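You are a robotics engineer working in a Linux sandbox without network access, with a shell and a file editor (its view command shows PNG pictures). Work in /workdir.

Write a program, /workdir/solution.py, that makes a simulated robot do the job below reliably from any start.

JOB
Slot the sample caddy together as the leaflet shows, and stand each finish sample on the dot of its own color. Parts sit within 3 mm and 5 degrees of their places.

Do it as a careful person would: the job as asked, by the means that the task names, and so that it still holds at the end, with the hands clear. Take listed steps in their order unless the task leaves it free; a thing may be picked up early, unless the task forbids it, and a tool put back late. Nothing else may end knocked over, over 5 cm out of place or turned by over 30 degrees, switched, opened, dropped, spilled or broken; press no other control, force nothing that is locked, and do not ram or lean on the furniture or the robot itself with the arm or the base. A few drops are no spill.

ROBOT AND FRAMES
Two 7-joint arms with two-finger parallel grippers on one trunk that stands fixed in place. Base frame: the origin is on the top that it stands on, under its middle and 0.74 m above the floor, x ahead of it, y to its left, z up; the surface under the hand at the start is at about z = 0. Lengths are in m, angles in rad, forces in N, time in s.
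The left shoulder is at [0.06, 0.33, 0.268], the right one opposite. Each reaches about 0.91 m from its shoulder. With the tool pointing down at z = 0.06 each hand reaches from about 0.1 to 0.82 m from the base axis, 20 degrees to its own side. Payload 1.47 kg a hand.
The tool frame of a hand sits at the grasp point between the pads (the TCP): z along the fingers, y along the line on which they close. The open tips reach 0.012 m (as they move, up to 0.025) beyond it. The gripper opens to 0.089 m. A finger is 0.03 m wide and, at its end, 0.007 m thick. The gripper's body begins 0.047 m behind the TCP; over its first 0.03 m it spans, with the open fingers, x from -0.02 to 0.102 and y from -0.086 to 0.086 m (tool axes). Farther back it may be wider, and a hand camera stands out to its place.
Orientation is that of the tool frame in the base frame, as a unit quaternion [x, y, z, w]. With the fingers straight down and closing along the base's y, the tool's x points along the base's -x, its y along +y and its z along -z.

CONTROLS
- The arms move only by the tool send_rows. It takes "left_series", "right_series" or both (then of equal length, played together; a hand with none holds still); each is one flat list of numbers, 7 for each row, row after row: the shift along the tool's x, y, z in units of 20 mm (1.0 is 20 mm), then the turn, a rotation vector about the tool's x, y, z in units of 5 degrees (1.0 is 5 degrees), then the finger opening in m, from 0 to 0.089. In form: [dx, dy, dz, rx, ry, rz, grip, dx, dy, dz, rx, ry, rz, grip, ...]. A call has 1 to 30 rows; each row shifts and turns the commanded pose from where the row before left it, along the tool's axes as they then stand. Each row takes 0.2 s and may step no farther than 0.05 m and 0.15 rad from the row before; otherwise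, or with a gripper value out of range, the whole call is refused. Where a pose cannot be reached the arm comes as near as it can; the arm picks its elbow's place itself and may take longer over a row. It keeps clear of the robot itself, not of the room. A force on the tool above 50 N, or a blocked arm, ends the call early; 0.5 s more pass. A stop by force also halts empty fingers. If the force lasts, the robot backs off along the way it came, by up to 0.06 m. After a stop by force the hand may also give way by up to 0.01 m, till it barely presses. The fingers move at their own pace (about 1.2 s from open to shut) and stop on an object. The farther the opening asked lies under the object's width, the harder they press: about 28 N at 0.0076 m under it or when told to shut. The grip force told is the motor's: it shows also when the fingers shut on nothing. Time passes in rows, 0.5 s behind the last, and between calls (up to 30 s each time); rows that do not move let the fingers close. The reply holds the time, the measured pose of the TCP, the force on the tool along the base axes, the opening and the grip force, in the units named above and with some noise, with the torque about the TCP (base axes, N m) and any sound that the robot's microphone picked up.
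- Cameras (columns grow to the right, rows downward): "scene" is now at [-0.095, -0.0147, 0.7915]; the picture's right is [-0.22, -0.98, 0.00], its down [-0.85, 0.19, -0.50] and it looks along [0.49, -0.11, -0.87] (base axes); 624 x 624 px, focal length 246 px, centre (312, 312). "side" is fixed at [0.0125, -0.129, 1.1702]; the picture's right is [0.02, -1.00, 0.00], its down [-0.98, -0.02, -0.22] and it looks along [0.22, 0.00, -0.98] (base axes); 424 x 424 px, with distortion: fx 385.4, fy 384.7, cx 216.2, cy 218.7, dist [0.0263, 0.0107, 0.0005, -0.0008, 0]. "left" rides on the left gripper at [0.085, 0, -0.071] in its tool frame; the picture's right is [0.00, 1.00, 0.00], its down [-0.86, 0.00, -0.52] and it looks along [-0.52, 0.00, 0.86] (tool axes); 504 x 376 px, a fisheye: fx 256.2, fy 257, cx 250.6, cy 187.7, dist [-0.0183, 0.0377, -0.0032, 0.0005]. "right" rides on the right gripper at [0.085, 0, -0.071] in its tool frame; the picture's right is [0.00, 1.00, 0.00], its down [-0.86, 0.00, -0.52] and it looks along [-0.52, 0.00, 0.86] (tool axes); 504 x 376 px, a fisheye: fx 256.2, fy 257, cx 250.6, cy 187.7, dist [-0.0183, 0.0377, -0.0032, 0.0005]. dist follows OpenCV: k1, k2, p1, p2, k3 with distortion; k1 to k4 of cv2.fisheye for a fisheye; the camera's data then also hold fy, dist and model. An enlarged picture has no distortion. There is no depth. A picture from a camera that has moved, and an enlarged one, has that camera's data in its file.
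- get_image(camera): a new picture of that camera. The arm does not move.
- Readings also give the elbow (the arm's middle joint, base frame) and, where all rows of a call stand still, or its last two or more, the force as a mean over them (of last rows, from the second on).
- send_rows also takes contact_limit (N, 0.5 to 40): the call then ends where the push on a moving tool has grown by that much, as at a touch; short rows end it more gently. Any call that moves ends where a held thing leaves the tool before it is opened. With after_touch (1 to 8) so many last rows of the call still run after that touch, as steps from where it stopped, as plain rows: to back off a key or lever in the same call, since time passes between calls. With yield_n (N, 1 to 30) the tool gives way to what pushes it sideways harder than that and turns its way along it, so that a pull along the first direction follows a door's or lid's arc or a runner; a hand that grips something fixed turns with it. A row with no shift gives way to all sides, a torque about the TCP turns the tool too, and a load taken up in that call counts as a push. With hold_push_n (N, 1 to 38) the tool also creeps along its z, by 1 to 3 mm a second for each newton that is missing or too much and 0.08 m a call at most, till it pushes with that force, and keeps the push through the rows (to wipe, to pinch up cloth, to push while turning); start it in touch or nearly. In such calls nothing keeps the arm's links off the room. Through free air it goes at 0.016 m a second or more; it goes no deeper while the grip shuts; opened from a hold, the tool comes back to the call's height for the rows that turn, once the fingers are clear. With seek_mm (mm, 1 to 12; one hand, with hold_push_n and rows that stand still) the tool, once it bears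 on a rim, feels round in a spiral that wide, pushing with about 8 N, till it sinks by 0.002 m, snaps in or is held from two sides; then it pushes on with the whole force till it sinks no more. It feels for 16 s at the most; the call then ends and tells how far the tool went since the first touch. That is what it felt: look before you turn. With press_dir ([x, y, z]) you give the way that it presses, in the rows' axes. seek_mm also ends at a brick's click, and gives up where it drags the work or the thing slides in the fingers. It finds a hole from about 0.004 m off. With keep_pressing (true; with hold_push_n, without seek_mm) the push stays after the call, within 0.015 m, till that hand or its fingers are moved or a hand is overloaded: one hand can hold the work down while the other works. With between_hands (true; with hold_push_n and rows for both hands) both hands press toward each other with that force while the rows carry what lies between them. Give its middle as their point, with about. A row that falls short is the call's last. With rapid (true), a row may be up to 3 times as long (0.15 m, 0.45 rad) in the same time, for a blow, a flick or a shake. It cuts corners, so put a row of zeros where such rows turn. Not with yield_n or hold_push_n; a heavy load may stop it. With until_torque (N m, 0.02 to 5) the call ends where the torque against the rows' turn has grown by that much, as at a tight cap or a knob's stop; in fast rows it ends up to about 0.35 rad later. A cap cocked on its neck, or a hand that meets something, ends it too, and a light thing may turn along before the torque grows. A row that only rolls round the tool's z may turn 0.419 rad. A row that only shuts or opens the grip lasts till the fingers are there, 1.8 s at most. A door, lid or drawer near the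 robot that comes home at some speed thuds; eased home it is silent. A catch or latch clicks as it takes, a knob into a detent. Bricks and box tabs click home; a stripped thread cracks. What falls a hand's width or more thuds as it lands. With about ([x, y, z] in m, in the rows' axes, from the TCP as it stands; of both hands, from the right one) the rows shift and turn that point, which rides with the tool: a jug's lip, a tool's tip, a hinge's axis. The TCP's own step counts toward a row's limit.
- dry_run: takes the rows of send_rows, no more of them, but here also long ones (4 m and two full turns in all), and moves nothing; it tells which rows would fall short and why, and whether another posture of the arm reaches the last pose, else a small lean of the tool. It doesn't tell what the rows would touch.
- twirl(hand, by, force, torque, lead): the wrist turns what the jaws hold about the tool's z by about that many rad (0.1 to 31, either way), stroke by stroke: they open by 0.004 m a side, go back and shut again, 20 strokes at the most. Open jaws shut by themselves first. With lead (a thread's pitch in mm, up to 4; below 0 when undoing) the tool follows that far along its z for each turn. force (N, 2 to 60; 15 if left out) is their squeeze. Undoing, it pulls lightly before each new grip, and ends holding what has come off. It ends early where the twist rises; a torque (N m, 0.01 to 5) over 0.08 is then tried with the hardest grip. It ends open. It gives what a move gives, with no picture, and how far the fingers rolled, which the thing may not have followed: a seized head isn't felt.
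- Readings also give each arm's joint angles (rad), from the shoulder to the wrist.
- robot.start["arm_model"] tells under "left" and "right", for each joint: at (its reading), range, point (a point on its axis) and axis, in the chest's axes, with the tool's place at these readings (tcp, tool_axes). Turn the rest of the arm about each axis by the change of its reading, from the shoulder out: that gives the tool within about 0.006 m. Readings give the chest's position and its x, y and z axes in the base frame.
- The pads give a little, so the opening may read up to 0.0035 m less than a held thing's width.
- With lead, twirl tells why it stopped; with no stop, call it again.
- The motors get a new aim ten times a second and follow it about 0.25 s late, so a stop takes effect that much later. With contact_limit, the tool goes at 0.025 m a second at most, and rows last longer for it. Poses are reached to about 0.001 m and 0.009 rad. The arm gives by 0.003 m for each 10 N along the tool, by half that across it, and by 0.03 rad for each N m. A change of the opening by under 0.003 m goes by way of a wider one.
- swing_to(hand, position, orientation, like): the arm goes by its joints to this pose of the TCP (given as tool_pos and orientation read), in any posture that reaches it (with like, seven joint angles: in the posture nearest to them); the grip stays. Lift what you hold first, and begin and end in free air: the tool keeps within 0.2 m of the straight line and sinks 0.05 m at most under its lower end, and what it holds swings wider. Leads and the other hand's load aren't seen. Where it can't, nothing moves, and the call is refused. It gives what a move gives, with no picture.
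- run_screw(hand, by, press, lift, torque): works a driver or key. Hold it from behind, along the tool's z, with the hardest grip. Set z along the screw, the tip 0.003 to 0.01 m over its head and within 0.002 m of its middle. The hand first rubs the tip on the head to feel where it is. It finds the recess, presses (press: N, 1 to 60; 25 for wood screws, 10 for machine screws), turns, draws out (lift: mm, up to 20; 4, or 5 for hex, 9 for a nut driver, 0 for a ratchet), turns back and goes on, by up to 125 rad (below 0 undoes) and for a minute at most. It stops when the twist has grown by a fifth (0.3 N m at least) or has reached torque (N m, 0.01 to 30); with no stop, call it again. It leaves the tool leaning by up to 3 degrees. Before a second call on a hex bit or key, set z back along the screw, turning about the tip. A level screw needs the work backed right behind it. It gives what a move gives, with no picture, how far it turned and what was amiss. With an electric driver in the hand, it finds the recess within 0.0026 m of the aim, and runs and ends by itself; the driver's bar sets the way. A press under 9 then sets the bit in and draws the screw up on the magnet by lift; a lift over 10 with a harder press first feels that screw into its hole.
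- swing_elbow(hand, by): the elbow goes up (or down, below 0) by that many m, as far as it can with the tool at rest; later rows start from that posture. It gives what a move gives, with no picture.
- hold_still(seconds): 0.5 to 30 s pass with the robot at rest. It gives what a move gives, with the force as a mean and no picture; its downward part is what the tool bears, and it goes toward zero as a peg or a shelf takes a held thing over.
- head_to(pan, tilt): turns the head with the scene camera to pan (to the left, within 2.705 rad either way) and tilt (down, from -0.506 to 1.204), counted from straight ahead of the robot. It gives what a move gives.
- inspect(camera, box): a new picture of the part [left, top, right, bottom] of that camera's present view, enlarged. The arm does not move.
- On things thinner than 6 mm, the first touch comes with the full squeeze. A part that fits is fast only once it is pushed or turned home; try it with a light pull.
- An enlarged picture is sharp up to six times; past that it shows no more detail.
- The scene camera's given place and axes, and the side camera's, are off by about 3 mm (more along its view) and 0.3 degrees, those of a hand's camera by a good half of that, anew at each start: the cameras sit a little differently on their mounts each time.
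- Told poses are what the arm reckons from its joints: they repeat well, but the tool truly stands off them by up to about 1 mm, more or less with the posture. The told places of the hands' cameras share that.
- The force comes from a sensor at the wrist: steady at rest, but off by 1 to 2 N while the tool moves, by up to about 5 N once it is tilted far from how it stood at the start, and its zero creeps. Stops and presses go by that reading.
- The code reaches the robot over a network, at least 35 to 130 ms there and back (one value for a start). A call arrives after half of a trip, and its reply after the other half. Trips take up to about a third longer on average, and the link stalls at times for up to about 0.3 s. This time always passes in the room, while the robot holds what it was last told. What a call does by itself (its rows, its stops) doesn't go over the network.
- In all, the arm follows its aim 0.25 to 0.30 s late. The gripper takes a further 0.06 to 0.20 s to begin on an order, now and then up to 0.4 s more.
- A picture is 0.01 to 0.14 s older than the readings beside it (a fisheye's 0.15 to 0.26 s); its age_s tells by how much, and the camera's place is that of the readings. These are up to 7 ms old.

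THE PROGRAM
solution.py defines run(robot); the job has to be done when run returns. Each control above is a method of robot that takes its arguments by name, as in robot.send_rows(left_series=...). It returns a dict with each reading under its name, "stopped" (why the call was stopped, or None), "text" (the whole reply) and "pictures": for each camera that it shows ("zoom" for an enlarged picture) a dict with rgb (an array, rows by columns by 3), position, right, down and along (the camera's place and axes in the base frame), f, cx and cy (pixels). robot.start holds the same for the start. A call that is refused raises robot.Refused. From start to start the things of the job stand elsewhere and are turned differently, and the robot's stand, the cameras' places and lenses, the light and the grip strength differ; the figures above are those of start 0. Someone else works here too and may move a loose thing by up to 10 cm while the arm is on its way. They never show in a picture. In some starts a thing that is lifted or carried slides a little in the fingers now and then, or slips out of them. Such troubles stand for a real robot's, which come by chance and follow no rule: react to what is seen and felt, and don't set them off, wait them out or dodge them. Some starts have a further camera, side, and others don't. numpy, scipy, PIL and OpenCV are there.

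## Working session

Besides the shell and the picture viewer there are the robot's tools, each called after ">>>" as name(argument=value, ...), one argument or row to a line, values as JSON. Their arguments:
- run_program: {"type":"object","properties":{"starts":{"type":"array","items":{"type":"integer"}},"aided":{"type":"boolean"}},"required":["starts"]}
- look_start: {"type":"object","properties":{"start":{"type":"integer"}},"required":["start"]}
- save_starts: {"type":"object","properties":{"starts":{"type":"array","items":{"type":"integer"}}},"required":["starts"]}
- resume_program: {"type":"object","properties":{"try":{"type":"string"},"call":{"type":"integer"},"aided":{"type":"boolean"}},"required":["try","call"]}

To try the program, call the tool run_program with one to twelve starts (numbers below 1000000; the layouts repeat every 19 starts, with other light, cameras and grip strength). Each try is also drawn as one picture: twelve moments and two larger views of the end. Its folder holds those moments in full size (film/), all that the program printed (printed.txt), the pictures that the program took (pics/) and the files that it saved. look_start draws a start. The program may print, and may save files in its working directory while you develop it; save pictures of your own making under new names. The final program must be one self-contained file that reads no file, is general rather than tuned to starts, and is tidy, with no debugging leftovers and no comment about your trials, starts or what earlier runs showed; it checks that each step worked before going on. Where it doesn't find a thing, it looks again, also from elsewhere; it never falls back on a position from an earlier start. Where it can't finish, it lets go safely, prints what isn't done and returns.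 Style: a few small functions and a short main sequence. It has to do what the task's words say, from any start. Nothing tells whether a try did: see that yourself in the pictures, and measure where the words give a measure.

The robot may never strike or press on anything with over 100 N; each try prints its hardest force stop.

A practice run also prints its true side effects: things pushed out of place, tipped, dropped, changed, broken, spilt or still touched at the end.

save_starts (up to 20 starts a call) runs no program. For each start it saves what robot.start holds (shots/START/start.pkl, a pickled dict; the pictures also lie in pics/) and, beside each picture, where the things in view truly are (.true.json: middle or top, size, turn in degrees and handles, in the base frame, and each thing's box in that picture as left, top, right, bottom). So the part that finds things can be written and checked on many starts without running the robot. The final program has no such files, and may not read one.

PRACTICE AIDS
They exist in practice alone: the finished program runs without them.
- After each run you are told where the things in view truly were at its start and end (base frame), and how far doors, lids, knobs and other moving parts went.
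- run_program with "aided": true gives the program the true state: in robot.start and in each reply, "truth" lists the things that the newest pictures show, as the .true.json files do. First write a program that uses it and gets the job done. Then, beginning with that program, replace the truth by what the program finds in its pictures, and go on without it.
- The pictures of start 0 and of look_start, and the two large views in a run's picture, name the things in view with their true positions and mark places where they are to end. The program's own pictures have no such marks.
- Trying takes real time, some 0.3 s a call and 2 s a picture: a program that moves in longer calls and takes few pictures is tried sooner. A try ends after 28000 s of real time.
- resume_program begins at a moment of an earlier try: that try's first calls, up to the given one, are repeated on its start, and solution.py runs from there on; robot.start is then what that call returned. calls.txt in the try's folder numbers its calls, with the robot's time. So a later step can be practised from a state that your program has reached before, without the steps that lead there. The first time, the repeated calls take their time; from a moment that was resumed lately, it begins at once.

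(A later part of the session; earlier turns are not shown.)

```bash
cd /workdir && cat src/p1_geometry.py src/p2_vision.py
```

```text
"""Slot the sample caddy together and stand each finish sample on the dot of its own color.

The scene camera finds the bench and the parts, a hand camera measures each part and its place
by fitting their edges, and a box model of the arms keeps every move clear of the room.
A pose is a 4 x 4 matrix in the robot's base frame; lengths are in m unless marked as mm.
"""
import copy
import itertools
from contextlib import suppress
from dataclasses import dataclass, field, replace

import cv2
import numpy as np
from scipy import ndimage
from scipy.optimize import linear_sum_assignment
from scipy.sparse.csgraph import dijkstra
from scipy.spatial.transform import Rotation

MM = 0.001
DEG = np.pi / 180
RANDOM = np.random.default_rng(0)
inv, norm = np.linalg.inv, np.linalg.norm


class Failed(Exception):
    """A step did not work."""


def retry(times, step, *arguments):
    for _ in range(times - 1):
        with suppress(Failed):
            return step(*arguments)
    return step(*arguments)


# ---------------------------------------------------------------- poses

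def pose(x=0.0, y=0.0, z=0.0, rx=0.0, ry=0.0, rz=0.0):
    """A shift and a rotation vector as a pose; arrays give a stack of poses."""
    v = np.stack(np.broadcast_arrays(x, y, z, rx, ry, rz), -1).astype(float)
    T = np.tile(np.eye(4), v.shape[:-1] + (1, 1))
    T[..., :3, :3] = Rotation.from_rotvec(v[..., 3:].reshape(-1, 3)).as_matrix().reshape(v.shape[:-1] + (3, 3))
    T[..., :3, 3] = v[..., :3]
    return T


def vector(T):
    """The shift and rotation vector of a pose or a stack of poses."""
    turn = Rotation.from_matrix(T[..., :3, :3].reshape(-1, 3, 3)).as_rotvec()
    return np.concatenate([T[..., :3, 3], turn.reshape(T.shape[:-2] + (3,))], -1)


def grid(**ranges):
    """All poses whose named freedoms run from -limit to limit, each given as (limit, step)."""
    axes = [np.arange(-round(limit / step), round(limit / step) + 1) * step for limit, step in ranges.values()]
    return pose(**{name: values.ravel() for name, values in zip(ranges, np.meshgrid(*axes))})


def apply(T, points):
    return points @ np.swapaxes(T[..., :3, :3], -1, -2) + T[..., None, :3, 3]


def unit(v):
    return v / np.maximum(norm(v, axis=-1, keepdims=True), 1e-12)


def heading(T):
    return np.arctan2(T[1, 0], T[0, 0])


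def apart(A, B):
    return norm(A[..., :3, 3] - B[..., :3, 3], axis=-1)


# ---------------------------------------------------------------- boxes: what is in the way of an arm or of a view

@dataclass
class Boxes:
    """Rounded boxes: the poses of their middles, and rows of three half sizes and a radius."""
    T: np.ndarray
    size: np.ndarray

    def __getitem__(self, which):
        return Boxes(self.T[..., which, :, :], self.size[which])

    def __add__(self, other):
        return Boxes(np.concatenate([self.T, other.T], -3), np.vstack([self.size, other.size]))

    def at(self, T):
        return Boxes(T[..., None, :, :] @ self.T, self.size)

    def grown(self, by):
        return Boxes(self.T, self.size + [0, 0, 0, by])

    def lowest(self):
        return (self.T[..., 2, 3] - (abs(self.T[..., 2, :3]) * self.size[:, :3]).sum(-1) - self.size[:, 3]).min(-1)

    def hide(self, eye, points):
        """Which points lie in or behind one of the boxes, seen from the eye."""
        rays, middles = points - eye, self.T[:, :3, 3] - eye
        aside = (middles ** 2).sum(1) - np.maximum(unit(rays) @ middles.T, 0) ** 2
        i, j = np.nonzero(aside < (norm(self.size[:, :3], axis=1) + self.size[:, 3]) ** 2)
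        start, way = (np.einsum("nki,nk->ni", self.T[j, :3, :3], v) for v in (-middles[j], rays[i]))
        half = self.size[j, :3] + self.size[j, 3:]
        ends = (np.stack([-half, half]) - start) / (way + 1e-12)
        hit = (ends.min(0).max(1, initial=0) < ends.max(0).min(1, initial=1)) & (abs(start) > half).any(1)
        return np.bincount(i[hit], minlength=len(points)) > 0

    def gap(self, others, far=0.05):
        """For each of a stack of placings, at least how far these boxes are from the others."""
        local = apply(inv(others.T), self.T[:, None, :, :3, 3])
        rough = norm(np.maximum(abs(local) - others.size[:, None, :3], 0), axis=-1) - others.size[:, None, 3]
        row, j, i = np.nonzero(rough - norm(self.size[:, :3], axis=1) - self.size[:, 3] < far)
        other = np.broadcast_to(others.T, self.T.shape[:1] + others.T.shape[-3:])[row, j]
        between, a, b, gaps = inv(self.T[row, i]) @ other, self.size[i], others.size[j], []
        for T, own, foreign in ((between, a, b), (inv(between), b, a)):
            clear = abs(T[:, :3, 3]) - own[:, :3] - (abs(T[:, :3, :3]) * foreign[:, None, :3]).sum(-1)
            gaps.append(norm(np.maximum(clear, 0), axis=1) + np.minimum(clear.max(1), 0))
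        least = np.full(len(self.T), far)
        np.minimum.at(least, row, np.maximum(*gaps) - a[:, 3] - b[:, 3])
        return least


def boxes(*rows, radius=0.0):
    """Boxes from rows of x0, x1, y0, y1, z0, z1 in mm, the rounding included."""
    ends = np.reshape(rows, (-1, 3, 2)) * MM
    halves = np.maximum(np.ptp(ends, axis=2) / 2 - radius * MM, 0)
    return Boxes(pose(*ends.mean(2).T), np.c_[halves, np.full(len(ends), radius * MM)])


def beads(a, b, radius):
    """A row of balls from a to b (mm)."""
    middles = np.linspace(a, b, 1 + int(np.ceil(norm(np.subtract(a, b)) / radius)))
    return boxes(*np.repeat(middles, 2, 1) + np.tile([-radius, radius], 3), radius=radius)


def joined(several):
    return sum(several, boxes())


# ---------------------------------------------------------------- shapes of the parts

@dataclass
class Prism:
    """An outline (mm) in the x-y plane of `frame`, drawn out along z from `low` to `high`.

    The rows of `rim` tell how far outward and endward the two faces at its rims are turned."""
    outline: list
    low: float
    high: float
    frame: np.ndarray = field(default_factory=pose)
    rim: tuple = ((1, 0), (0, 1))

    def at(self, T):
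        return replace(self, frame=T @ self.frame)

    def edges(self, step):
        """Rows of point, tangent and the normals of both faces."""
        corners, low, high = np.array(self.outline) * MM, self.low * MM, self.high * MM
        sides = np.roll(corners, -1, 0) - corners
        normals = np.c_[unit(sides)[:, ::-1] * [1, -1], np.zeros(len(sides))]
        rows = []
        for i, (a, side) in enumerate(zip(corners, sides)):
            for end, way in ((low, -1), (high, 1)):
                rows += line([*a, end], [*(a + side), end], *unit(np.dot(self.rim, [normals[i], [0, 0, way]])), step)
            rows += line([*a, low], [*a, high], normals[i - 1], normals[i], step)
        return moved(np.array(rows), self.frame)

    def hides(self, T, eye, points):
        """Which points this solid, standing at T, hides from the eye."""
        into = inv(T @ self.frame)
        eye = apply(into, eye[None])[0]
        ray = apply(into, points) - eye
        ends = (np.array([self.low + 0.1, self.high - 0.1]) * MM - eye[2]) / (ray[:, 2:] + 1e-12)
        enter = np.maximum(ends.min(1), 0)[:, None]
        leave = np.minimum(ends.max(1), 1 - 0.8 * MM / norm(ray, axis=1))[:, None]
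        corner = np.array(self.outline) * MM - eye[:2]
        side = np.roll(corner, -1, 0) - corner
        det = ray[:, :1] * side[:, 1] - ray[:, 1:2] * side[:, 0] + 1e-15
        along = (corner[:, 0] * side[:, 1] - corner[:, 1] * side[:, 0]) / det
        share = (corner[:, 0] * ray[:, 1:2] - corner[:, 1] * ray[:, :1]) / det
        crosses = (share >= 0) & (share < 1)
        through = (crosses & (along > enter) & (along < leave)).any(1)
        return (enter < leave)[:, 0] & (through | ((crosses & (along < enter)).sum(1) % 2 == 1))


def line(a, b, normal_a, normal_b, step):
    a, b = np.array(a), np.array(b)
    count = max(1, round(norm(b - a) / step))
    return [[a + (b - a) * (i + 0.5) / count, unit(b - a), normal_a, normal_b] for i in range(count)]


def moved(edges, T):
    out = edges @ np.swapaxes(T[..., None, :3, :3], -1, -2)
    out[..., 0, :] += T[..., None, :3, 3]
    return out


def rectangle(x0, x1, y0, y1):
    return [(x0, y0), (x1, y0), (x1, y1), (x0, y1)]


def circle(radius):
    return [(radius * np.cos(t), radius * np.sin(t)) for t in np.arange(0, 360, 10) * DEG]


def mirrored(half):
    return half + [(-x, z) for x, z in reversed(half)]


def notch(x, mouth, way):
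    """A chamfered notch in the edge at the height `mouth`, cut upward (way 1) or downward (-1)."""
    half = [(5.9, 0), (3.4, 2.5), (3.4, 25)]
    return [(x + way * side * dx, mouth + way * dz) for side, run in ((-1, half), (1, half[::-1])) for dx, dz in run]


@dataclass(eq=False)
class Shape:
    """A kind of thing: solids and marks for the cameras, boxes for the planner."""
    name: str
    solids: list
    boxes: Boxes
    step: float
    symmetry: int = 2
    marks: list = field(default_factory=list)

    def __post_init__(self):
        rows = [solid.edges(self.step) for solid in self.solids]
        for mark in self.marks:
            for a, b in zip(np.array(mark) * MM, np.roll(mark, -1, 0) * MM):
                rows.append(line([*a, 0], [*b, 0], [0, 0, 1], [0, 0, 1], self.step))
        self.edges = np.vstack(rows)
        self.turns = pose(rz=np.arange(self.symmetry) * 2 * np.pi / self.symmetry)


def core(shape, scale):
    """Points about the shape's first box, at that share of its half sizes."""
    box = shape.boxes[0]
    return apply(box.T, np.array(list(itertools.product([-scale, 0, scale], repeat=3))) * box.size[:3])


UPRIGHT = pose(rx=np.pi / 2)
SLOTS_Y = (-96, -32, 32, 96)
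SIDES_X = (55, -55)
DOTS = [(x, y) for x in (27.5, -27.5) for y in (64, 0, -64)]
BASE_TOP = 20 * MM
COMB = notch(32, 0, 1) + notch(96, 0, 1) + [(110.5, 0), (113, 2.5), (113, 50)]
TABBED = [(16, 0), (16, -8), (18, -10), (38, -10), (40, -8), (40, 0), (72, 0), (72, 47.5), (69.5, 50)]

DIVIDER = Shape("short divider", [Prism(mirrored(TABBED + notch(55, 50, -1) + notch(0, 50, -1)[:3]), -3, 3, UPRIGHT)],
                boxes((-72, 72, -3, 3, -10, 50)), 1.5 * MM)
LONG_SIDE = Shape("long side", [Prism(mirrored(COMB), -3, 3, UPRIGHT)], boxes((-113, 113, -3, 3, 0, 50)), 1.5 * MM)
HANDLE = Shape("handle panel", [Prism(mirrored(COMB + [(78, 50), (58, 115), (51, 122), (40, 125)]), -3, 3, UPRIGHT)],
               boxes((-113, 113, -3, 3, 0, 50), (-53, 53, -3, 3, 50, 125))
               + joined(boxes((-25, 0, -3, 3, 0, 72)).at(pose(rz=turn) @ pose(0.078, 0, 0.05, ry=-17 * DEG)) for turn in (0, np.pi)),
               1.5 * MM)
CLIP = Shape("corner clip", [Prism(rectangle(-11.5, 11.5, -11.5, 11.5), 0, 22)],
             boxes((-11.5, 11.5, -11.5, 11.5, 0, 22)), MM, 4)
SAMPLE = Shape("finish sample", [Prism(circle(22.5), 2, 78, rim=((1, 0), (1, 1)))]
               + [Prism(circle(20.5), low, low + 3, rim=((1, 1), (0, 1))) for low in (0, 77)],
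               joined(boxes((-16, 16, -16, 16, 0, 80)).at(pose(rz=turn * DEG)) for turn in (0, 30, 60)), 3 * MM, 12)
SAMPLE.turns = np.vstack([SAMPLE.turns, pose(z=0.08, rx=np.pi) @ SAMPLE.turns])
BASE = Shape("base", [Prism(rectangle(-84, 84, -125, 125), -17, 0)], boxes((-84, 84, -125, 125, -20, 0)), 3 * MM,
             marks=[rectangle(x - 12.5, x + 12.5, y - 3.4, y + 3.4) for x in (-28, 28) for y in SLOTS_Y])
BOARDS = (DIVIDER, LONG_SIDE, HANDLE)
ATTITUDES = {CLIP: [pose(), pose(0.011, 0, 0.0115, ry=-np.pi / 2), pose(z=0.022, ry=np.pi)],
             SAMPLE: [pose(), pose(0.04, 0, 0.0225, ry=-np.pi / 2)]}


@dataclass(eq=False)
class Thing:
    """A thing of some shape at the pose T, and the colors that its top has shown."""
    shape: Shape
    T: np.ndarray
    colors: list = field(default_factory=list)

    @property
    def color(self):
        return np.nanmedian(self.colors, 0)

    @property
    def boxes(self):
        return self.shape.boxes.at(self.T)

    @property
    def middle(self):
        return self.boxes.T[0, :3, 3]

    @property
    def top(self):
        """The middle of a clip's or a sample's upper side."""
        return pose(*self.middle + [0, 0, 0.011 if self.shape is CLIP else 0.0225 if self.tipped else 0.04])

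    @property
    def tipped(self):
        """By how many quarter turns it has fallen over."""
        return round(np.arccos(np.clip(self.T[2, 2], -1, 1)) / (np.pi / 2))


def filled_rack(name, length, width, boards):
    """A rack with boards (shape, y, z in mm) standing in it, as one shape; its first box is the rack's own."""
    held = [Thing(shape, pose(0, y * MM, z * MM)) for shape, y, z in boards]
    solids = [Prism(rectangle(-length, length, -width, width), 0, 24)] + [board.shape.solids[0].at(board.T) for board in held]
    block = boxes((-length, length, -width, width, 0, 24))
    return Shape(name, solids, joined([block] + [board.boxes for board in held]), 3 * MM), held


RACKS = [filled_rack("divider rack", 60, 78, [(DIVIDER, y, 16) for y in (-60, -20, 20, 60)]),
         filled_rack("panel rack", 80, 63, [(LONG_SIDE, 45, 6), (LONG_SIDE, 0, 6), (HANDLE, -45, 6)])]


# ---------------------------------------------------------------- pictures

class Picture:
    """A picture with its camera's place and lens; `mount` corrects the told place."""

    def __init__(self, data, mount=np.eye(4)):
        self.data = data
        axes = np.array([data[name] for name in ("right", "down", "along")]).T
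        self.T = pose(*data["position"], *Rotation.from_matrix(axes).as_rotvec()) @ mount
        self.size = np.array(data["rgb"].shape[1::-1])
        self.mat, self.screens = np.zeros(3), boxes()
        self.fisheye = data.get("model") == "fisheye"
        self.rgb = cv2.GaussianBlur(np.asarray(data["rgb"], np.float32) + 25, (0, 0), 0.6)

    @property
    def eye(self):
        return self.T[:3, 3]

    def project(self, points):
        data = self.data
        v = (points - self.eye) @ self.T[:3, :3]
        if self.fisheye:
            radius = np.maximum(np.hypot(v[..., 0], v[..., 1]), 1e-9)
            angle = np.arctan2(radius, v[..., 2])
            scale = angle * np.polyval([*data["dist"][::-1], 1], angle ** 2) / radius
        else:
            scale = 1 / np.maximum(v[..., 2], 1e-6)
        return v[..., :2] * scale[..., None] * [data["f"], data.get("fy", data["f"])] + [data["cx"], data["cy"]]

    def shows(self, uv):
        inside = ((uv > 4) & (uv < self.size - 4)).all(-1)
        return inside & (norm(uv - self.size / 2, axis=-1) < 0.53 * self.size[0]) if self.fisheye else inside

    def sees(self, points, screens):
        """Which points lie in the picture and are not hidden by the boxes `screens`."""
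        seen = self.shows(self.project(points))
        seen[seen] = ~screens.hide(self.eye, points[seen])
        return seen

    def colors(self, uv):
        """The colors at the pixel positions uv."""
        flat = np.clip(uv.reshape(-1, 2) - 0.5, -10, 9000).astype(np.float32)
        rows = np.resize(flat, (len(flat) // 1000 + 1, 1000, 2))
        values = cv2.remap(self.rgb, rows, None, cv2.INTER_LINEAR, borderMode=cv2.BORDER_REPLICATE)
        return values.reshape(-1, 3)[:len(flat)].reshape(uv.shape[:-1] + (3,))

    def tones(self, uv):
        return np.log(self.colors(uv))


# ---------------------------------------------------------------- fitting a shape to the edges in pictures

NUDGE = 1e-5


def facing(picture, edges):
    """Which edges are turned to the camera, and which of them are marks or part of the outline."""
    view = unit(picture.eye - edges[..., 0, :])
    along, first, second = (np.einsum("...i,...i", edges[..., k, :], view) for k in (1, 2, 3))
    bend = np.einsum("...i,...i", edges[..., 2, :], edges[..., 3, :])
    front = (np.maximum(first, second) > 0) & (abs(along) < 0.985)
    outline = front & ((first * second < 0) | (bend > 0.9999))
    return outline | (front & (bend < 0.9)), outline


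def front_edges(picture, shape, T):
    """The edges of a shape at T that it does not itself hide from the camera."""
    edges = moved(shape.edges, T)
    keep, _ = facing(picture, edges)
    for solid in shape.solids:
        keep[keep] = ~solid.hides(T, picture.eye, edges[keep, 0])
    return shape.edges[keep]


def in_view(picture, screens, edges, T):
    return edges[picture.sees(apply(T, edges[:, 0]), screens)]


def edge_pixels(picture, edges, T):
    """Where the edges lie in the picture, their normals there, and the pixels per m."""
    points = apply(T, edges[:, 0])
    uv = picture.project(points)
    tangent = unit(picture.project(apply(T, edges[:, 0] + 0.1 * MM * edges[:, 1])) - uv)
    return uv, tangent[..., ::-1] * [1, -1], picture.data["f"] / norm(points - picture.eye, axis=-1)


def nearest_edges(picture, uv, normal, reach):
    """Along each normal, the offset (px) of the best color step within `reach` px, and its strength."""
    half = int(np.ceil(reach.max())) + 2
    steps = np.arange(-half, half + 1)
    across = uv[:, None] + normal[:, None] * steps[:, None]
    profile = np.mean([picture.colors(across + k * normal[:, None, ::-1] * [1, -1]) for k in (-1, 0, 1)], 0)
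    strength = norm(np.gradient(profile, axis=1) / profile.mean(1, keepdims=True), axis=-1)
    peaks = (strength >= np.roll(strength, 1, 1)) & (strength > np.roll(strength, -1, 1))
    peaks &= abs(steps) <= reach[:, None]
    best = np.argmax(peaks * np.sqrt(strength) * (1 - 0.6 * (steps / reach[:, None]) ** 2), 1).clip(1, 2 * half - 1)
    rows = np.arange(len(uv))
    before, at, after = (strength[rows, best + k] for k in (-1, 0, 1))
    return steps[best] + 0.5 * (before - after) / np.minimum(before - 2 * at + after, -1e-9), at * peaks[rows, best]


def doubt(x=0.0, y=0.0, z=0.0, rx=0.0, ry=0.0, rz=0.0):
    """Likely errors of a pose, given in mm and degrees."""
    return np.maximum([x * MM, y * MM, z * MM, rx * DEG, ry * DEG, rz * DEG], 1e-6)


def rest_doubt(thing, shift, turn, slack=0):
    """Likely errors of a resting thing: a shift along the bench, a turn about the vertical and, unless it can be
    propped on something, little else."""
    vertical = abs(thing.T[2, :3]) > 0.7
    slack = 3 if thing.shape is SAMPLE and thing.tipped else slack
    return doubt(*np.where(vertical, 1.5 * slack, shift), *np.where(vertical, turn, slack))


@dataclass
class Fit:
    """A fitted pose. Of its outline, the part `shown` is in view, and of that, `share` was found."""
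    T: np.ndarray
    share: float = 0.0
    shown: float = 0.0
    closeness: float = 0.0
    mount: np.ndarray = None

    @property
    def score(self):
        return self.share * min(1, self.shown / 0.5)


def misses(picture, edges, poses, reach):
    """How far (px) the picture's edges lie from those at the first pose, the slopes toward the others, and weights."""
    uv, normal, scale = edge_pixels(picture, edges, poses[0])
    pixels = np.maximum(reach * scale, 2.0)
    miss, strength = nearest_edges(picture, uv, normal, pixels)
    slope = ((picture.project(apply(poses[1:], edges[:, 0])) - uv) * normal).sum(-1).T / NUDGE
    return miss, slope, np.clip(strength / 0.03 - 0.7, 0, 1) / (1 + (2.5 * miss / pixels) ** 2)


def refine(views, shape, T, spread, reach, mount_spread=None):
    """Fit the pose T to the edges in views (picture, screens), looking `reach` m to either side.

    The first view counts as it is and the others may be off a little; with `mount_spread`, all are off alike."""
    shared = mount_spread is not None
    spread = np.r_[spread, mount_spread if shared else doubt(), np.tile(doubt(0.5, 0.5, 0.5), len(views) - 1)]
    columns = [np.r_[:6, np.arange(6, 12) + (0 if shared else 6 * k)] for k in range(len(views))]
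    change, nudges = np.zeros(len(spread)), np.vstack([np.zeros(12), NUDGE * np.eye(12)])
    for step, reach in enumerate(np.geomspace(reach, 0.3 * MM, 8)):
        poses = [picture.T @ inv(picture.T @ pose(*(change[own] + nudges).T[6:])) @ T @ pose(*(change[own] + nudges).T[:6])
                 for (picture, _), own in zip(views, columns)]
        if step % 4 == 0:
            front = [front_edges(picture, shape, at[0]) for (picture, _), at in zip(views, poses)]
            visible = [in_view(*view, edges, at[0]) for view, edges, at in zip(views, front, poses)]
        if sum(map(len, visible)) < 20:
            return Fit(T)
        stiffness, pull, weights = np.diag(spread ** -2), -change / spread ** 2, []
        for (picture, _), edges, at, own in zip(views, visible, poses, columns):
            if len(edges):
                miss, slope, weight = misses(picture, edges, at, reach)
                stiffness[np.ix_(own, own)] += slope.T * weight @ slope
                pull[own] += slope.T * weight @ miss
                weights += list(weight)
        change += np.linalg.solve(stiffness, pull)
    outline, whole = (np.concatenate([facing(view[0], moved(edges, at[0]))[1] for view, edges, at in zip(views, some, poses)])
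                      for some in (visible, front))
    share = np.sum(np.array(weights)[outline] > 0.35) / (1 + outline.sum())
    return Fit(T @ pose(*change[:6]), share, outline.sum() / (1 + whole.sum()), np.mean(weights), pose(*change[6:12]))


def edge_scores(picture, edges, poses, blur):
    """For each pose, how well the edges that face the camera lie on color steps, from 0 to 1."""
    scores = []
    for stack in np.array_split(poses, 1 + len(poses) * len(edges) // 200000):
        uv, normal, scale = edge_pixels(picture, edges, stack)
        gap = normal * np.maximum(blur * scale, 1.2)[..., None]
        step = norm(picture.tones(uv + gap) - picture.tones(uv - gap), axis=-1)
        counted, _ = facing(picture, moved(edges, stack))
        scores.append((np.tanh(step / 0.25) * picture.shows(uv) * counted).sum(-1) / (1 + counted.sum(-1)))
    return np.concatenate(scores)


def locate(views, shape, poses, blur, spread):
    """Score the poses, which lie close together, refine the best few, and return the best fit."""
    middle, scores, fits = poses[len(poses) // 2], np.zeros(len(poses)), []
    for picture, screens in views:
        edges = in_view(picture, screens, front_edges(picture, shape, middle), middle)
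        if len(edges):
            scores += len(edges) * edge_scores(picture, edges[::1 + len(edges) // 150], poses, blur)
    corners = apply(poses, core(shape, 1))
    for _ in range(4):
        best = np.argmax(scores)
        fits.append(refine(views, shape, poses[best], spread, max(2 * blur, 2 * MM)))
        scores[abs(corners - corners[best]).max((1, 2)) < max(2.5 * blur, 3 * MM)] = -1
    return max(fits, key=lambda fit: fit.closeness)


def track(views, shape, T, poses, spread):
    """Fit a thing at T; unless that fits well, or about as well as any, find it among the poses."""
    fit = refine(views, shape, T, spread, 2 * MM)
    if fit.share > 0.88:
        return fit
    other = locate(views, shape, poses, 1.2 * MM, spread)
    return other if other.closeness > 1.1 * fit.closeness else fit
```

```bash
cd /workdir && cat src/p3_arm.py src/p4_bench.py
```

```text
# ---------------------------------------------------------------- an arm: its model and its moves

# The right arm's links with all joints at zero, from the shoulder: link, from, to, radius (mm).
LINKS = [(0, (0, 0, -258), (0, 0, -258), 66), (0, (-68, 0, -228), (-68, 0, -228), 28),
         (0, (0, 0, -210), (0, 0, -110), 52),
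         (1, (0, 0, -55), (0, 0, -55), 52), (1, (0, -5, 0), (0, 30, 0), 55),
         (2, (0, 90, 0), (0, 80, 80), 53), (2, (0, 40, 120), (0, 0, 160), 53),
         (3, (0, 0, 205), (52, 15, 293), 53), (3, (52, -30, 293), (52, -30, 293), 51),
         (4, (52, -80, 293), (-25, -80, 370), 51), (4, (-25, -40, 370), (-25, -40, 370), 51),
         (4, (-25, 0, 370), (-25, 0, 465), 49), (5, (-25, -20, 505), (-25, -60, 570), 42),
         (5, (-25, -55, 605), (-25, -50, 636), 42), (6, (-25, 0, 636), (-101, 0, 625), 47),
         (6, (-101, 0, 665), (-101, 0, 705), 44)]
BODY = (boxes((-26, 26, -52, 52, -85, -47), (-33, 33, -52, 52, -125, -85), radius=8)
        + boxes((-38, 38, -50, 50, -160, -115), radius=20) + boxes((-57, -30, -14, 14, -121, -82)))
CAMERA = boxes((74, 111, -14, 14, -99, -65), (55, 80, -7, 7, -114, -88), (30, 55, -7, 7, -130, -104))
POST = (boxes((-50, 50, -50, 50, -30, 40), radius=30) + boxes((-35, 35, -30, 30, 0, 80), (-145, 78, -29, 29, 70, 112))
        + boxes((-27, 27, -18, 18, 0, 660)).at(pose(-0.017, 0, 0.1, ry=-13 * DEG))
        + boxes((-200, -125, -40, 40, 700, 860)))
WRAPS = np.arange(7) % 2 == 0


def tip_reach(opening):
    """How far the finger tips reach past the tool point."""
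    return np.interp(opening, [0.024, 0.045, 0.060, 0.089], [0.025, 0.024, 0.022, 0.012])


def fingers(opening):
    pad, tip = opening / MM / 2, tip_reach(opening) / MM
    out, back = (np.interp(opening, [0.006, 0.024, 0.045, 0.060, 0.089], values)
                 for values in ([57, 65, 73, 79, 87], [-34, -38, -44, -50, -60]))
    middle = (pad + 16 + out) / 2
    rows = np.array([(-15.5, 15.5, pad, pad + 7, tip - 9, tip), (-15.5, 15.5, pad, pad + 13, tip - 42, tip - 9),
                     (-15, 15, pad, pad + 21, -55, tip - 42), (-9, 9, pad, middle, -70, tip - 46),
                     (-8, 8, middle, out, back - 38, (tip - 46 + back) / 2)])
    return boxes(*rows, *rows * [1, 1, -1, -1, 1, 1])


def shortest_path(postures, is_free):
    """The postures, by number, that lead from the first to the second along free joint lines."""
    cost = (norm((postures[:, None] - postures) * [1, 1, 0.8, 0.8, 0.4, 0.5, 0.2], axis=-1) + 0.2) ** 1.1
    checked = set()
    for _ in range(500):
        total, towards = dijkstra(cost, indices=1, return_predecessors=True)
        if np.isinf(total[0]):
            break
        path = [0]
        while path[-1] != 1:
            path.append(towards[path[-1]])
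        for i, j in set(zip(path, path[1:])) - checked:
            if not is_free(np.linspace(postures[i], postures[j], 2 + int(cost[i, j] / 0.05))):
                cost[i, j] = cost[j, i] = np.inf
                break
            checked.add((i, j))
        else:
            return path[1:]
    return []


class Arm:
    """One arm: its kinematics, its shape and its commanded pose."""

    def __init__(self, robot, hand):
        self.robot, self.hand = robot, hand
        self.reading, self.load, self.mount, self.dead_ends = robot.start, None, np.eye(4), np.zeros((0, 7))
        model = robot.start["arm_model"][hand]
        chest = pose(*robot.start["chest position"])
        chest[:3, :3] = np.transpose(robot.start["chest axes"])
        self.limits = np.array(model["range"]).T
        self.set_axes(unit(np.array(model["axis"]) @ chest[:3, :3].T), apply(chest, np.array(model["point"])))
        self.opening, self.aim = self.gap, pose(*self.tool[:3, 3])
        self.aim[:3, :3] = chest[:3, :3] @ Rotation.from_matrix(model["tool_axes"]).inv().as_matrix()
        self.lens = Picture(robot.start["pictures"][hand])
        self.camera = inv(self.aim) @ self.lens.T
        home = self.frames(-np.array(model["at"]))
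        self.tool_home = home[7] @ self.aim
        self.set_axes(*self.joint_lines(home))
        side = np.array([1, -1 if hand == "left" else 1, 1])
        parts = [(link, beads(a * side, b * side, radius)) for link, a, b, radius in LINKS]
        self.balls = joined(part for _, part in parts).at(pose(*self.points[0]))
        self.link = np.concatenate([[link] * len(part.size) for link, part in parts])
        self.pool = self.random_postures(4000)
        self.pool_tools = self.tool_at(self.pool)

    # kinematics

    def set_axes(self, axes, points):
        self.axes, self.points, self.twists = axes, points, np.zeros((7, 4, 4))
        self.twists[:, :3, :3] = np.cross(np.eye(3), axes[:, None])
        self.twists[:, :3, 3] = np.cross(points, axes)

    def frames(self, q):
        """How each link has moved at the joint angles q."""
        angle = q[..., None, None]
        turns = np.eye(4) + np.sin(angle) * self.twists + (1 - np.cos(angle)) * (self.twists @ self.twists)
        start = np.broadcast_to(np.eye(4), q.shape[:-1] + (4, 4))
        return np.stack(list(itertools.accumulate(np.moveaxis(turns, -3, 0), np.matmul, initial=start)), -3)

    def joint_lines(self, frames):
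        axes, points = (np.einsum("...kij,kj->...ki", frames[..., :7, :3, :3], v) for v in (self.axes, self.points))
        return axes, points + frames[..., :7, :3, 3]

    def tool_at(self, q):
        return self.frames(q)[..., 7, :, :] @ self.tool_home

    def solve(self, targets, q, steps):
        """Step the postures q toward the tool poses by the least joint motion; also tell which arrived."""
        for _ in range(steps):
            frames = self.frames(q)
            tool, (axes, points) = frames[:, 7] @ self.tool_home, self.joint_lines(frames)
            jacobian = np.concatenate([np.cross(axes, tool[:, None, :3, 3] - points), axes], -1)
            error = np.c_[(targets - tool)[..., :3, 3], vector(targets @ inv(tool))[:, 3:]]
            change = (jacobian @ np.linalg.solve(jacobian.mT @ jacobian + 1e-4 * np.eye(6), error[..., None]))[..., 0]
            q = q + change / np.maximum(1, abs(change).max(1, keepdims=True) / 0.6)
        return q, norm(error, axis=1) < 0.002

    def random_postures(self, count):
        """Postures with the elbow up and the tool about downward."""
        q = RANDOM.uniform([-2.6, -1.3, -1.3, 0.7, -0.6, -0.5, -3], [2.9, 1.1, 1.3, 2.9, 0.6, 0.5, 3], (count, 7))
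        q[:, 5] += np.pi - q[:, 1] - q[:, 3]
        return q.clip(*self.limits)

    def hand_boxes(self, opening, load=None):
        """The gripper, and what it holds, in the tool's frame."""
        return BODY + CAMERA + fingers(opening) + (load.boxes if load else boxes())

    def arm_boxes(self, q):
        return Boxes(self.frames(q)[..., self.link, :, :] @ self.balls.T, self.balls.size)

    def boxes_at(self, q, loaded=True):
        return self.arm_boxes(q) + self.hand_boxes(self.gap, self.load if loaded else None).at(self.tool_at(q))

    def sight(self, q):
        """A stand-in for the picture that the hand camera would take in the posture q."""
        picture = copy.copy(self.lens)
        picture.T = self.tool_at(q) @ self.camera
        return picture

    def clearance(self, q, hand, obstacles):
        """For each posture, how far the arm is from the obstacles, and it and its hand from itself."""
        balls = self.arm_boxes(q)
        far_end = balls[self.link > 4] + hand.at(self.tool_at(q))
        return np.minimum(balls[self.link > 1].gap(obstacles), far_end.gap(balls[self.link < 3].grown(0.006)))

    # planning

    def postures_for(self, paths, hand, obstacles, seeds=10):
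        """For each path of tool poses, the best posture to start it from, and its cost (inf for none)."""
        distance = apart(paths[:, :1], self.pool_tools) + RANDOM.uniform(0, 0.12, (len(paths), len(self.pool)))
        q = self.pool[np.argsort(distance, 1)[:, :seeds]]
        q[:, 0] = self.q
        targets = np.repeat(paths, seeds, 0)
        q, good = self.solve(targets[:, 0], q.reshape(-1, 7), 14)
        track = [np.where(WRAPS, (q + np.pi) % (2 * np.pi) - np.pi, q)]
        for step in range(1, paths.shape[1]):
            q, arrived = self.solve(targets[:, step], track[-1], 3)
            track.append(q)
            good &= arrived
        track = np.stack(track, 1)
        slack = np.minimum(track - self.limits[0], self.limits[1] - track).min((1, 2))
        motion = abs(np.diff(track, axis=1)).max(2, initial=0).sum(1)
        good &= (slack > 0.06) & (motion < 0.1 + 7 * apart(targets[:, 0], targets[:, -1]))
        gap = np.zeros(len(track))
        if good.any():
            checked = track[good][:, np.unique(np.linspace(0, paths.shape[1] - 1, 3).astype(int))]
            gap[good] = self.clearance(checked.reshape(-1, 7), hand, obstacles).reshape(len(checked), -1).min(1)
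        cost = (0.06 / np.maximum(gap, MM) + 0.2 / np.clip(slack, 0.01, 0.4) + 0.5 * motion
                + 0.3 * abs(track[:, 0, [2, 4]]).sum(1) + 0.1 * norm(track[:, 0] - self.q, axis=1)
                + 100 * (norm(track[:, :1] - self.dead_ends, axis=-1) < 0.5).sum(1))
        cost = np.where(good & (gap > 8 * MM), cost, np.inf).reshape(-1, seeds)
        return track[:, 0].reshape(-1, seeds, 7)[np.arange(len(paths)), cost.argmin(1)], cost.min(1)

    def room_left(self, q, obstacles, height):
        """For each posture, how far the arm and its hand are from the obstacles, and the hand above that height."""
        hand = self.hand_boxes(self.gap, self.load)
        placed = hand.at(self.tool_at(q))
        return np.min([self.clearance(q, hand, obstacles), placed.gap(obstacles), placed.lowest() - height], 0)

    def route(self, goal, obstacles, height):
        """Postures that lead to the goal along straight joint lines, clear of the obstacles and above that height."""
        def gaps(q):
            return self.room_left(q, obstacles, height)

        ends = np.array([self.q, goal])
        need = min(0.03, gaps(ends).min() - 2 * MM)
        for spread in (0.8, 1.2, 0.5):
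            near = ends[0] + RANDOM.choice([0, 0, 0.25, 0.5, 0.75, 1, 1], (400, 1)) * (ends[1] - ends[0])
            near += RANDOM.normal(size=(400, 7)) * RANDOM.uniform(0.1, spread, (400, 1))
            nodes = np.vstack([near, self.random_postures(100)]).clip(*self.limits + [[0.1], [-0.1]])
            nodes = np.vstack([ends, nodes[gaps(nodes) > max(need, 0.02)]])
            if path := shortest_path(nodes, lambda q: gaps(q).min() >= need):
                return nodes[path]
        raise Failed(f"the {self.hand} arm finds no free way")

    # readings and moves

    @property
    def q(self):
        return np.array(self.reading[f"{self.hand}_joint angles"])

    @property
    def gap(self):
        return self.reading[f"{self.hand}_finger_gap"]

    @property
    def tool(self):
        turn = Rotation.from_quat(self.reading[f"{self.hand}_orientation"]).as_rotvec()
        return pose(*self.reading[f"{self.hand}_tool_pos"], *turn)

    def call(self, control, **arguments):
        try:
            self.reading = getattr(self.robot, control)(**arguments)
        except self.robot.Refused as refusal:
            raise Failed(f"{control} was refused: {refusal}") from None
        return self.reading

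    def swing(self, q):
        """Go to the posture q along the straight joint line, in legs that keep the tool's way flat."""
        way = self.tool_at(np.linspace(self.q, q, 11))
        bulge = way[:, :3, 3] - np.linspace(way[0, :3, 3], way[-1, :3, 3], 11)
        if norm(bulge, axis=1).max() > 0.15 or way[:, 2, 3].min() < way[[0, -1], 2, 3].min() - 0.03:
            self.swing((self.q + q) / 2)
            return self.swing(q)
        for _ in range(2):
            self.call("swing_to", hand=self.hand, position=way[-1, :3, 3].tolist(), like=q.tolist(),
                      orientation=Rotation.from_matrix(way[-1, :3, :3]).as_quat().tolist())
            self.aim = way[-1]
            if self.reading["stopped"] or apart(self.aim, self.tool) > 5 * MM:
                self.aim = self.tool
                raise Failed(f"the {self.hand} arm did not arrive: {self.reading['stopped']}")
            if apart(self.arm_boxes(q).T, self.arm_boxes(self.q).T).max() < 0.01:
                return

    def move(self, *targets, opening=None, step=0.03, **options):
        """Go through the tool poses in straight lines. Returns why the move was stopped, if it was."""
        self.opening = self.opening if opening is None else opening
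        rows = []
        for target in targets or [self.aim]:
            change = vector(inv(self.aim) @ target)
            count = int(np.clip(np.ceil(max(norm(change[:3]) / step, norm(change[3:]) / 0.13)), 1, 30 // max(1, len(targets))))
            way = self.aim @ pose(*np.outer(change, np.linspace(0, 1, count + 1)))
            rows += [[*row, self.opening] for row in vector(inv(way[:-1]) @ way[1:]) / np.repeat([0.02, 5 * DEG], 3)]
            self.aim = target
        self.call("send_rows", **{f"{self.hand}_series": np.ravel(rows).tolist()}, **options)
        if self.reading["stopped"] or apart(self.aim, self.tool) > 3 * MM:
            self.aim = self.tool
        return self.reading["stopped"]

    def press(self, rows, **options):
        """Press straight down with a steady force for some rows, then ease off."""
        if not self.move(*[self.aim] * rows, hold_push_n=10, press_dir=(-self.aim[2, :3]).tolist(), **options):
            self.aim = pose(z=-0.004) @ self.tool
            self.move(pose(z=0.004) @ self.aim)

# ---------------------------------------------------------------- finding the bench, the base and the parts

LEAFLET_LEAN = 30 * DEG


def lattice(x0, x1, y0, y1, step, z=0.0):
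    return np.stack(np.broadcast_arrays(np.arange(x0, x1, step)[:, None], np.arange(y0, y1, step), z), -1)


def commonest_tone(picture, points, screens):
    """The color that most of the points in view have."""
    points = points.reshape(-1, 3)
    tones = picture.tones(picture.project(points[picture.sees(points, screens)]))
    tones = tones[::1 + len(tones) // 300]
    hues = tones - tones.mean(1, keepdims=True)
    alike = norm(hues[:, None] - hues, axis=-1) < 0.05
    return np.median(tones[alike[np.argmax(alike.sum(1))]], 0) if len(tones) else np.zeros(3)


def tint(picture, points):
    """The colors at the points, taken against the mat's: free of the camera's cast and exposure."""
    return picture.tones(picture.project(points)) - picture.mat


def off_mat(picture, points):
    change = tint(picture, points)
    light = change.mean(-1)
    return (norm(change - light[..., None], axis=-1) > 0.085) | (light < -0.7) | (light > 0.5)


def find_bench(picture, screens):
    """The mat's pose, points all over it, and boxes for the walls around it and for the leaflet on it."""
    cells = lattice(-0.4, 1.2, -1.2, 1.2, 0.004)
    mat = picture.sees(cells.reshape(-1, 3), POST).reshape(cells.shape[:2]) & ~off_mat(picture, cells)
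    pieces, _ = ndimage.label(ndimage.binary_opening(mat, np.ones((11, 11))))
    points = cells[(pieces > 0) & (np.bincount(pieces.ravel())[pieces] > 800)]
    if len(points) < 10000:
        raise Failed("the bench is not in view")
    middle, size, angle = cv2.minAreaRect(points[:, :2].astype(np.float32))
    T, (x, y) = pose(*middle, rz=((angle + 45) % 90 - 45) * DEG), np.sort(size) / 2
    cells = lattice(-x, x, -y, y, 0.004)
    points = apply(T, cells.reshape(-1, 3))
    covered = (off_mat(picture, points) & picture.sees(points, screens)).reshape(cells.shape[:2])
    pieces, _ = ndimage.label(ndimage.binary_opening(covered, np.ones((25, 25))))
    walls = boxes(*np.array([(x + 0.005, 2, -2, 2, 0, 2), (-2, 2, y + 0.005, 2, 0, 2), (-2, 2, -2, -y - 0.005, 0, 0.25)]) / MM)
    for piece in set(pieces[-5]) - {0}:
        foot = int(np.median(np.argmax(pieces == piece, 0)[pieces[-5] == piece]))
        edge = cells[foot + 5, pieces[foot + 5] == piece, 1] / MM
        walls += boxes((-8, 300, edge.min() - 5, edge.max() + 5, -50, 315)).at(pose(cells[foot, 0, 0], ry=LEAFLET_LEAN))
    return T, points.reshape(cells.shape), walls.at(T)


def find_base(picture, screens, bench, ground):
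    """The light, warm board of the base's size, fitted to its outline, slots and dots."""
    cells = ground + [0, 0, BASE_TOP]
    color = tint(picture, cells)
    wood = ((color[..., 0] - color[..., 2] > 0.55) & (color.mean(-1) > 0)).astype(np.float32)
    patch, turns, scores = lattice(-0.18, 0.181, -0.18, 0.181, 0.004), np.arange(-90, 90, 3) * DEG, []
    for turn in turns:
        beyond = (abs(apply(pose(rz=-turn), patch)[..., :2]) - BASE.boxes.size[0, :2]).max(-1)
        scores.append(cv2.filter2D(wood, -1, np.where(beyond < 0, 1.0, -1.0 * (beyond < 0.02))))
    turn, row, column = np.unravel_index(np.argmax(scores), np.shape(scores))
    poses = (pose(*cells[row, column], rz=heading(bench) + turns[turn])
             @ grid(x=(0.008, 0.002), y=(0.008, 0.002), rz=(3 * DEG, DEG)))
    return locate([(picture, screens)], BASE, poses, 3 * MM, doubt(5, 5, 0, 0, 0, 2))


def disc_color(picture, screens, T):
    """The color of a level disc at T, a dot or the top of a sample; NaN unless all of it is in view."""
    points = apply(T, lattice(-0.01, 0.011, -0.01, 0.011, 0.004).reshape(-1, 3))
    return np.median(tint(picture, points), 0) if picture.sees(points, screens).all() else np.full(3, np.nan)


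def clip_attitude(picture, screens, clip):
    """A clip's pose as its upper face tells it: plain when upright, one notch on its side, a cross upside down."""
    sides = clip.top @ pose(rz=np.angle(((clip.T[0, :3] + 1j * clip.T[1, :3]) ** 4).sum()) / 4 + np.arange(4) * np.pi / 2)
    points = apply(sides, lattice(0.005, 0.0085, -0.007, 0.0075, 0.001).reshape(-1, 3))
    if not picture.sees(points.reshape(-1, 3), screens).all():
        return clip.T
    strips = tint(picture, points).reshape(4, 4, 15, 3)
    notched = norm(strips[:, :, 6:9].mean(2) - strips[:, :, [0, 14]].mean(2), axis=-1).max(1) > 0.28
    return pose(z=-clip.top[2, 3]) @ sides[notched.argmax()] @ ATTITUDES[CLIP][min(notched.sum(), 2)]


def is_gone(picture, screens, thing):
    """Whether the picture shows mat where the thing should be."""
    points = apply(thing.T, core(thing.shape, 0.5))
    return np.mean(picture.sees(points, screens) & ~off_mat(picture, points)) > 0.7


def stands_out(picture, screens, shape, T):
    """Whether there is mostly mat around a thing at T, as far as known things do not hide it."""
    edges = moved(shape.edges, T)
    middle = apply(T, core(shape, 0))[0]
    outline = edges[facing(picture, edges)[1], 0]
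    ring = outline + unit(outline - middle) * 0.012
    ring = ring[picture.sees(on_bench(picture, ring), screens)]
    return np.sum(~off_mat(picture, ring)) >= 0.45 * len(ring)


def on_bench(picture, points):
    """Where the rays to the points meet the bench."""
    return picture.eye + (points - picture.eye) * picture.eye[2] / (picture.eye[2] - points[:, 2:])


def search(picture, screens, shape, rests, ground):
    """A few fits of the shape, in one of the attitudes `rests`, to what is neither mat nor known."""
    inner = core(shape, 0.6)
    middle = apply(rests[0], inner).mean(0)
    spots = ground.reshape(-1, 3) + middle
    spots = spots[picture.shows(picture.project(spots)) & off_mat(picture, spots)]
    spots = spots[picture.sees(on_bench(picture, spots), screens) & picture.sees(spots, screens)]
    poses, fits = (pose(*(spots - middle).T)[:, None] @ rests).reshape(-1, 4, 4), []
    poses = poses[off_mat(picture, apply(poses, inner)).mean(1) > 0.85]
    if len(poses):
        scores = edge_scores(picture, shape.edges[::1 + len(shape.edges) // 400], poses, 2.5 * MM)
        while len(fits) < 4 and scores.max() > 0:
            T = poses[np.argmax(scores)]
            scores[apart(poses, T) < 0.012] = -1
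            spread = rest_doubt(Thing(shape, T), 4, 8 if shape in ATTITUDES else 1)
            fits.append(refine([(picture, screens)], shape, T, spread, 4 * MM))
    return sorted(fits, key=lambda fit: -fit.score)
```

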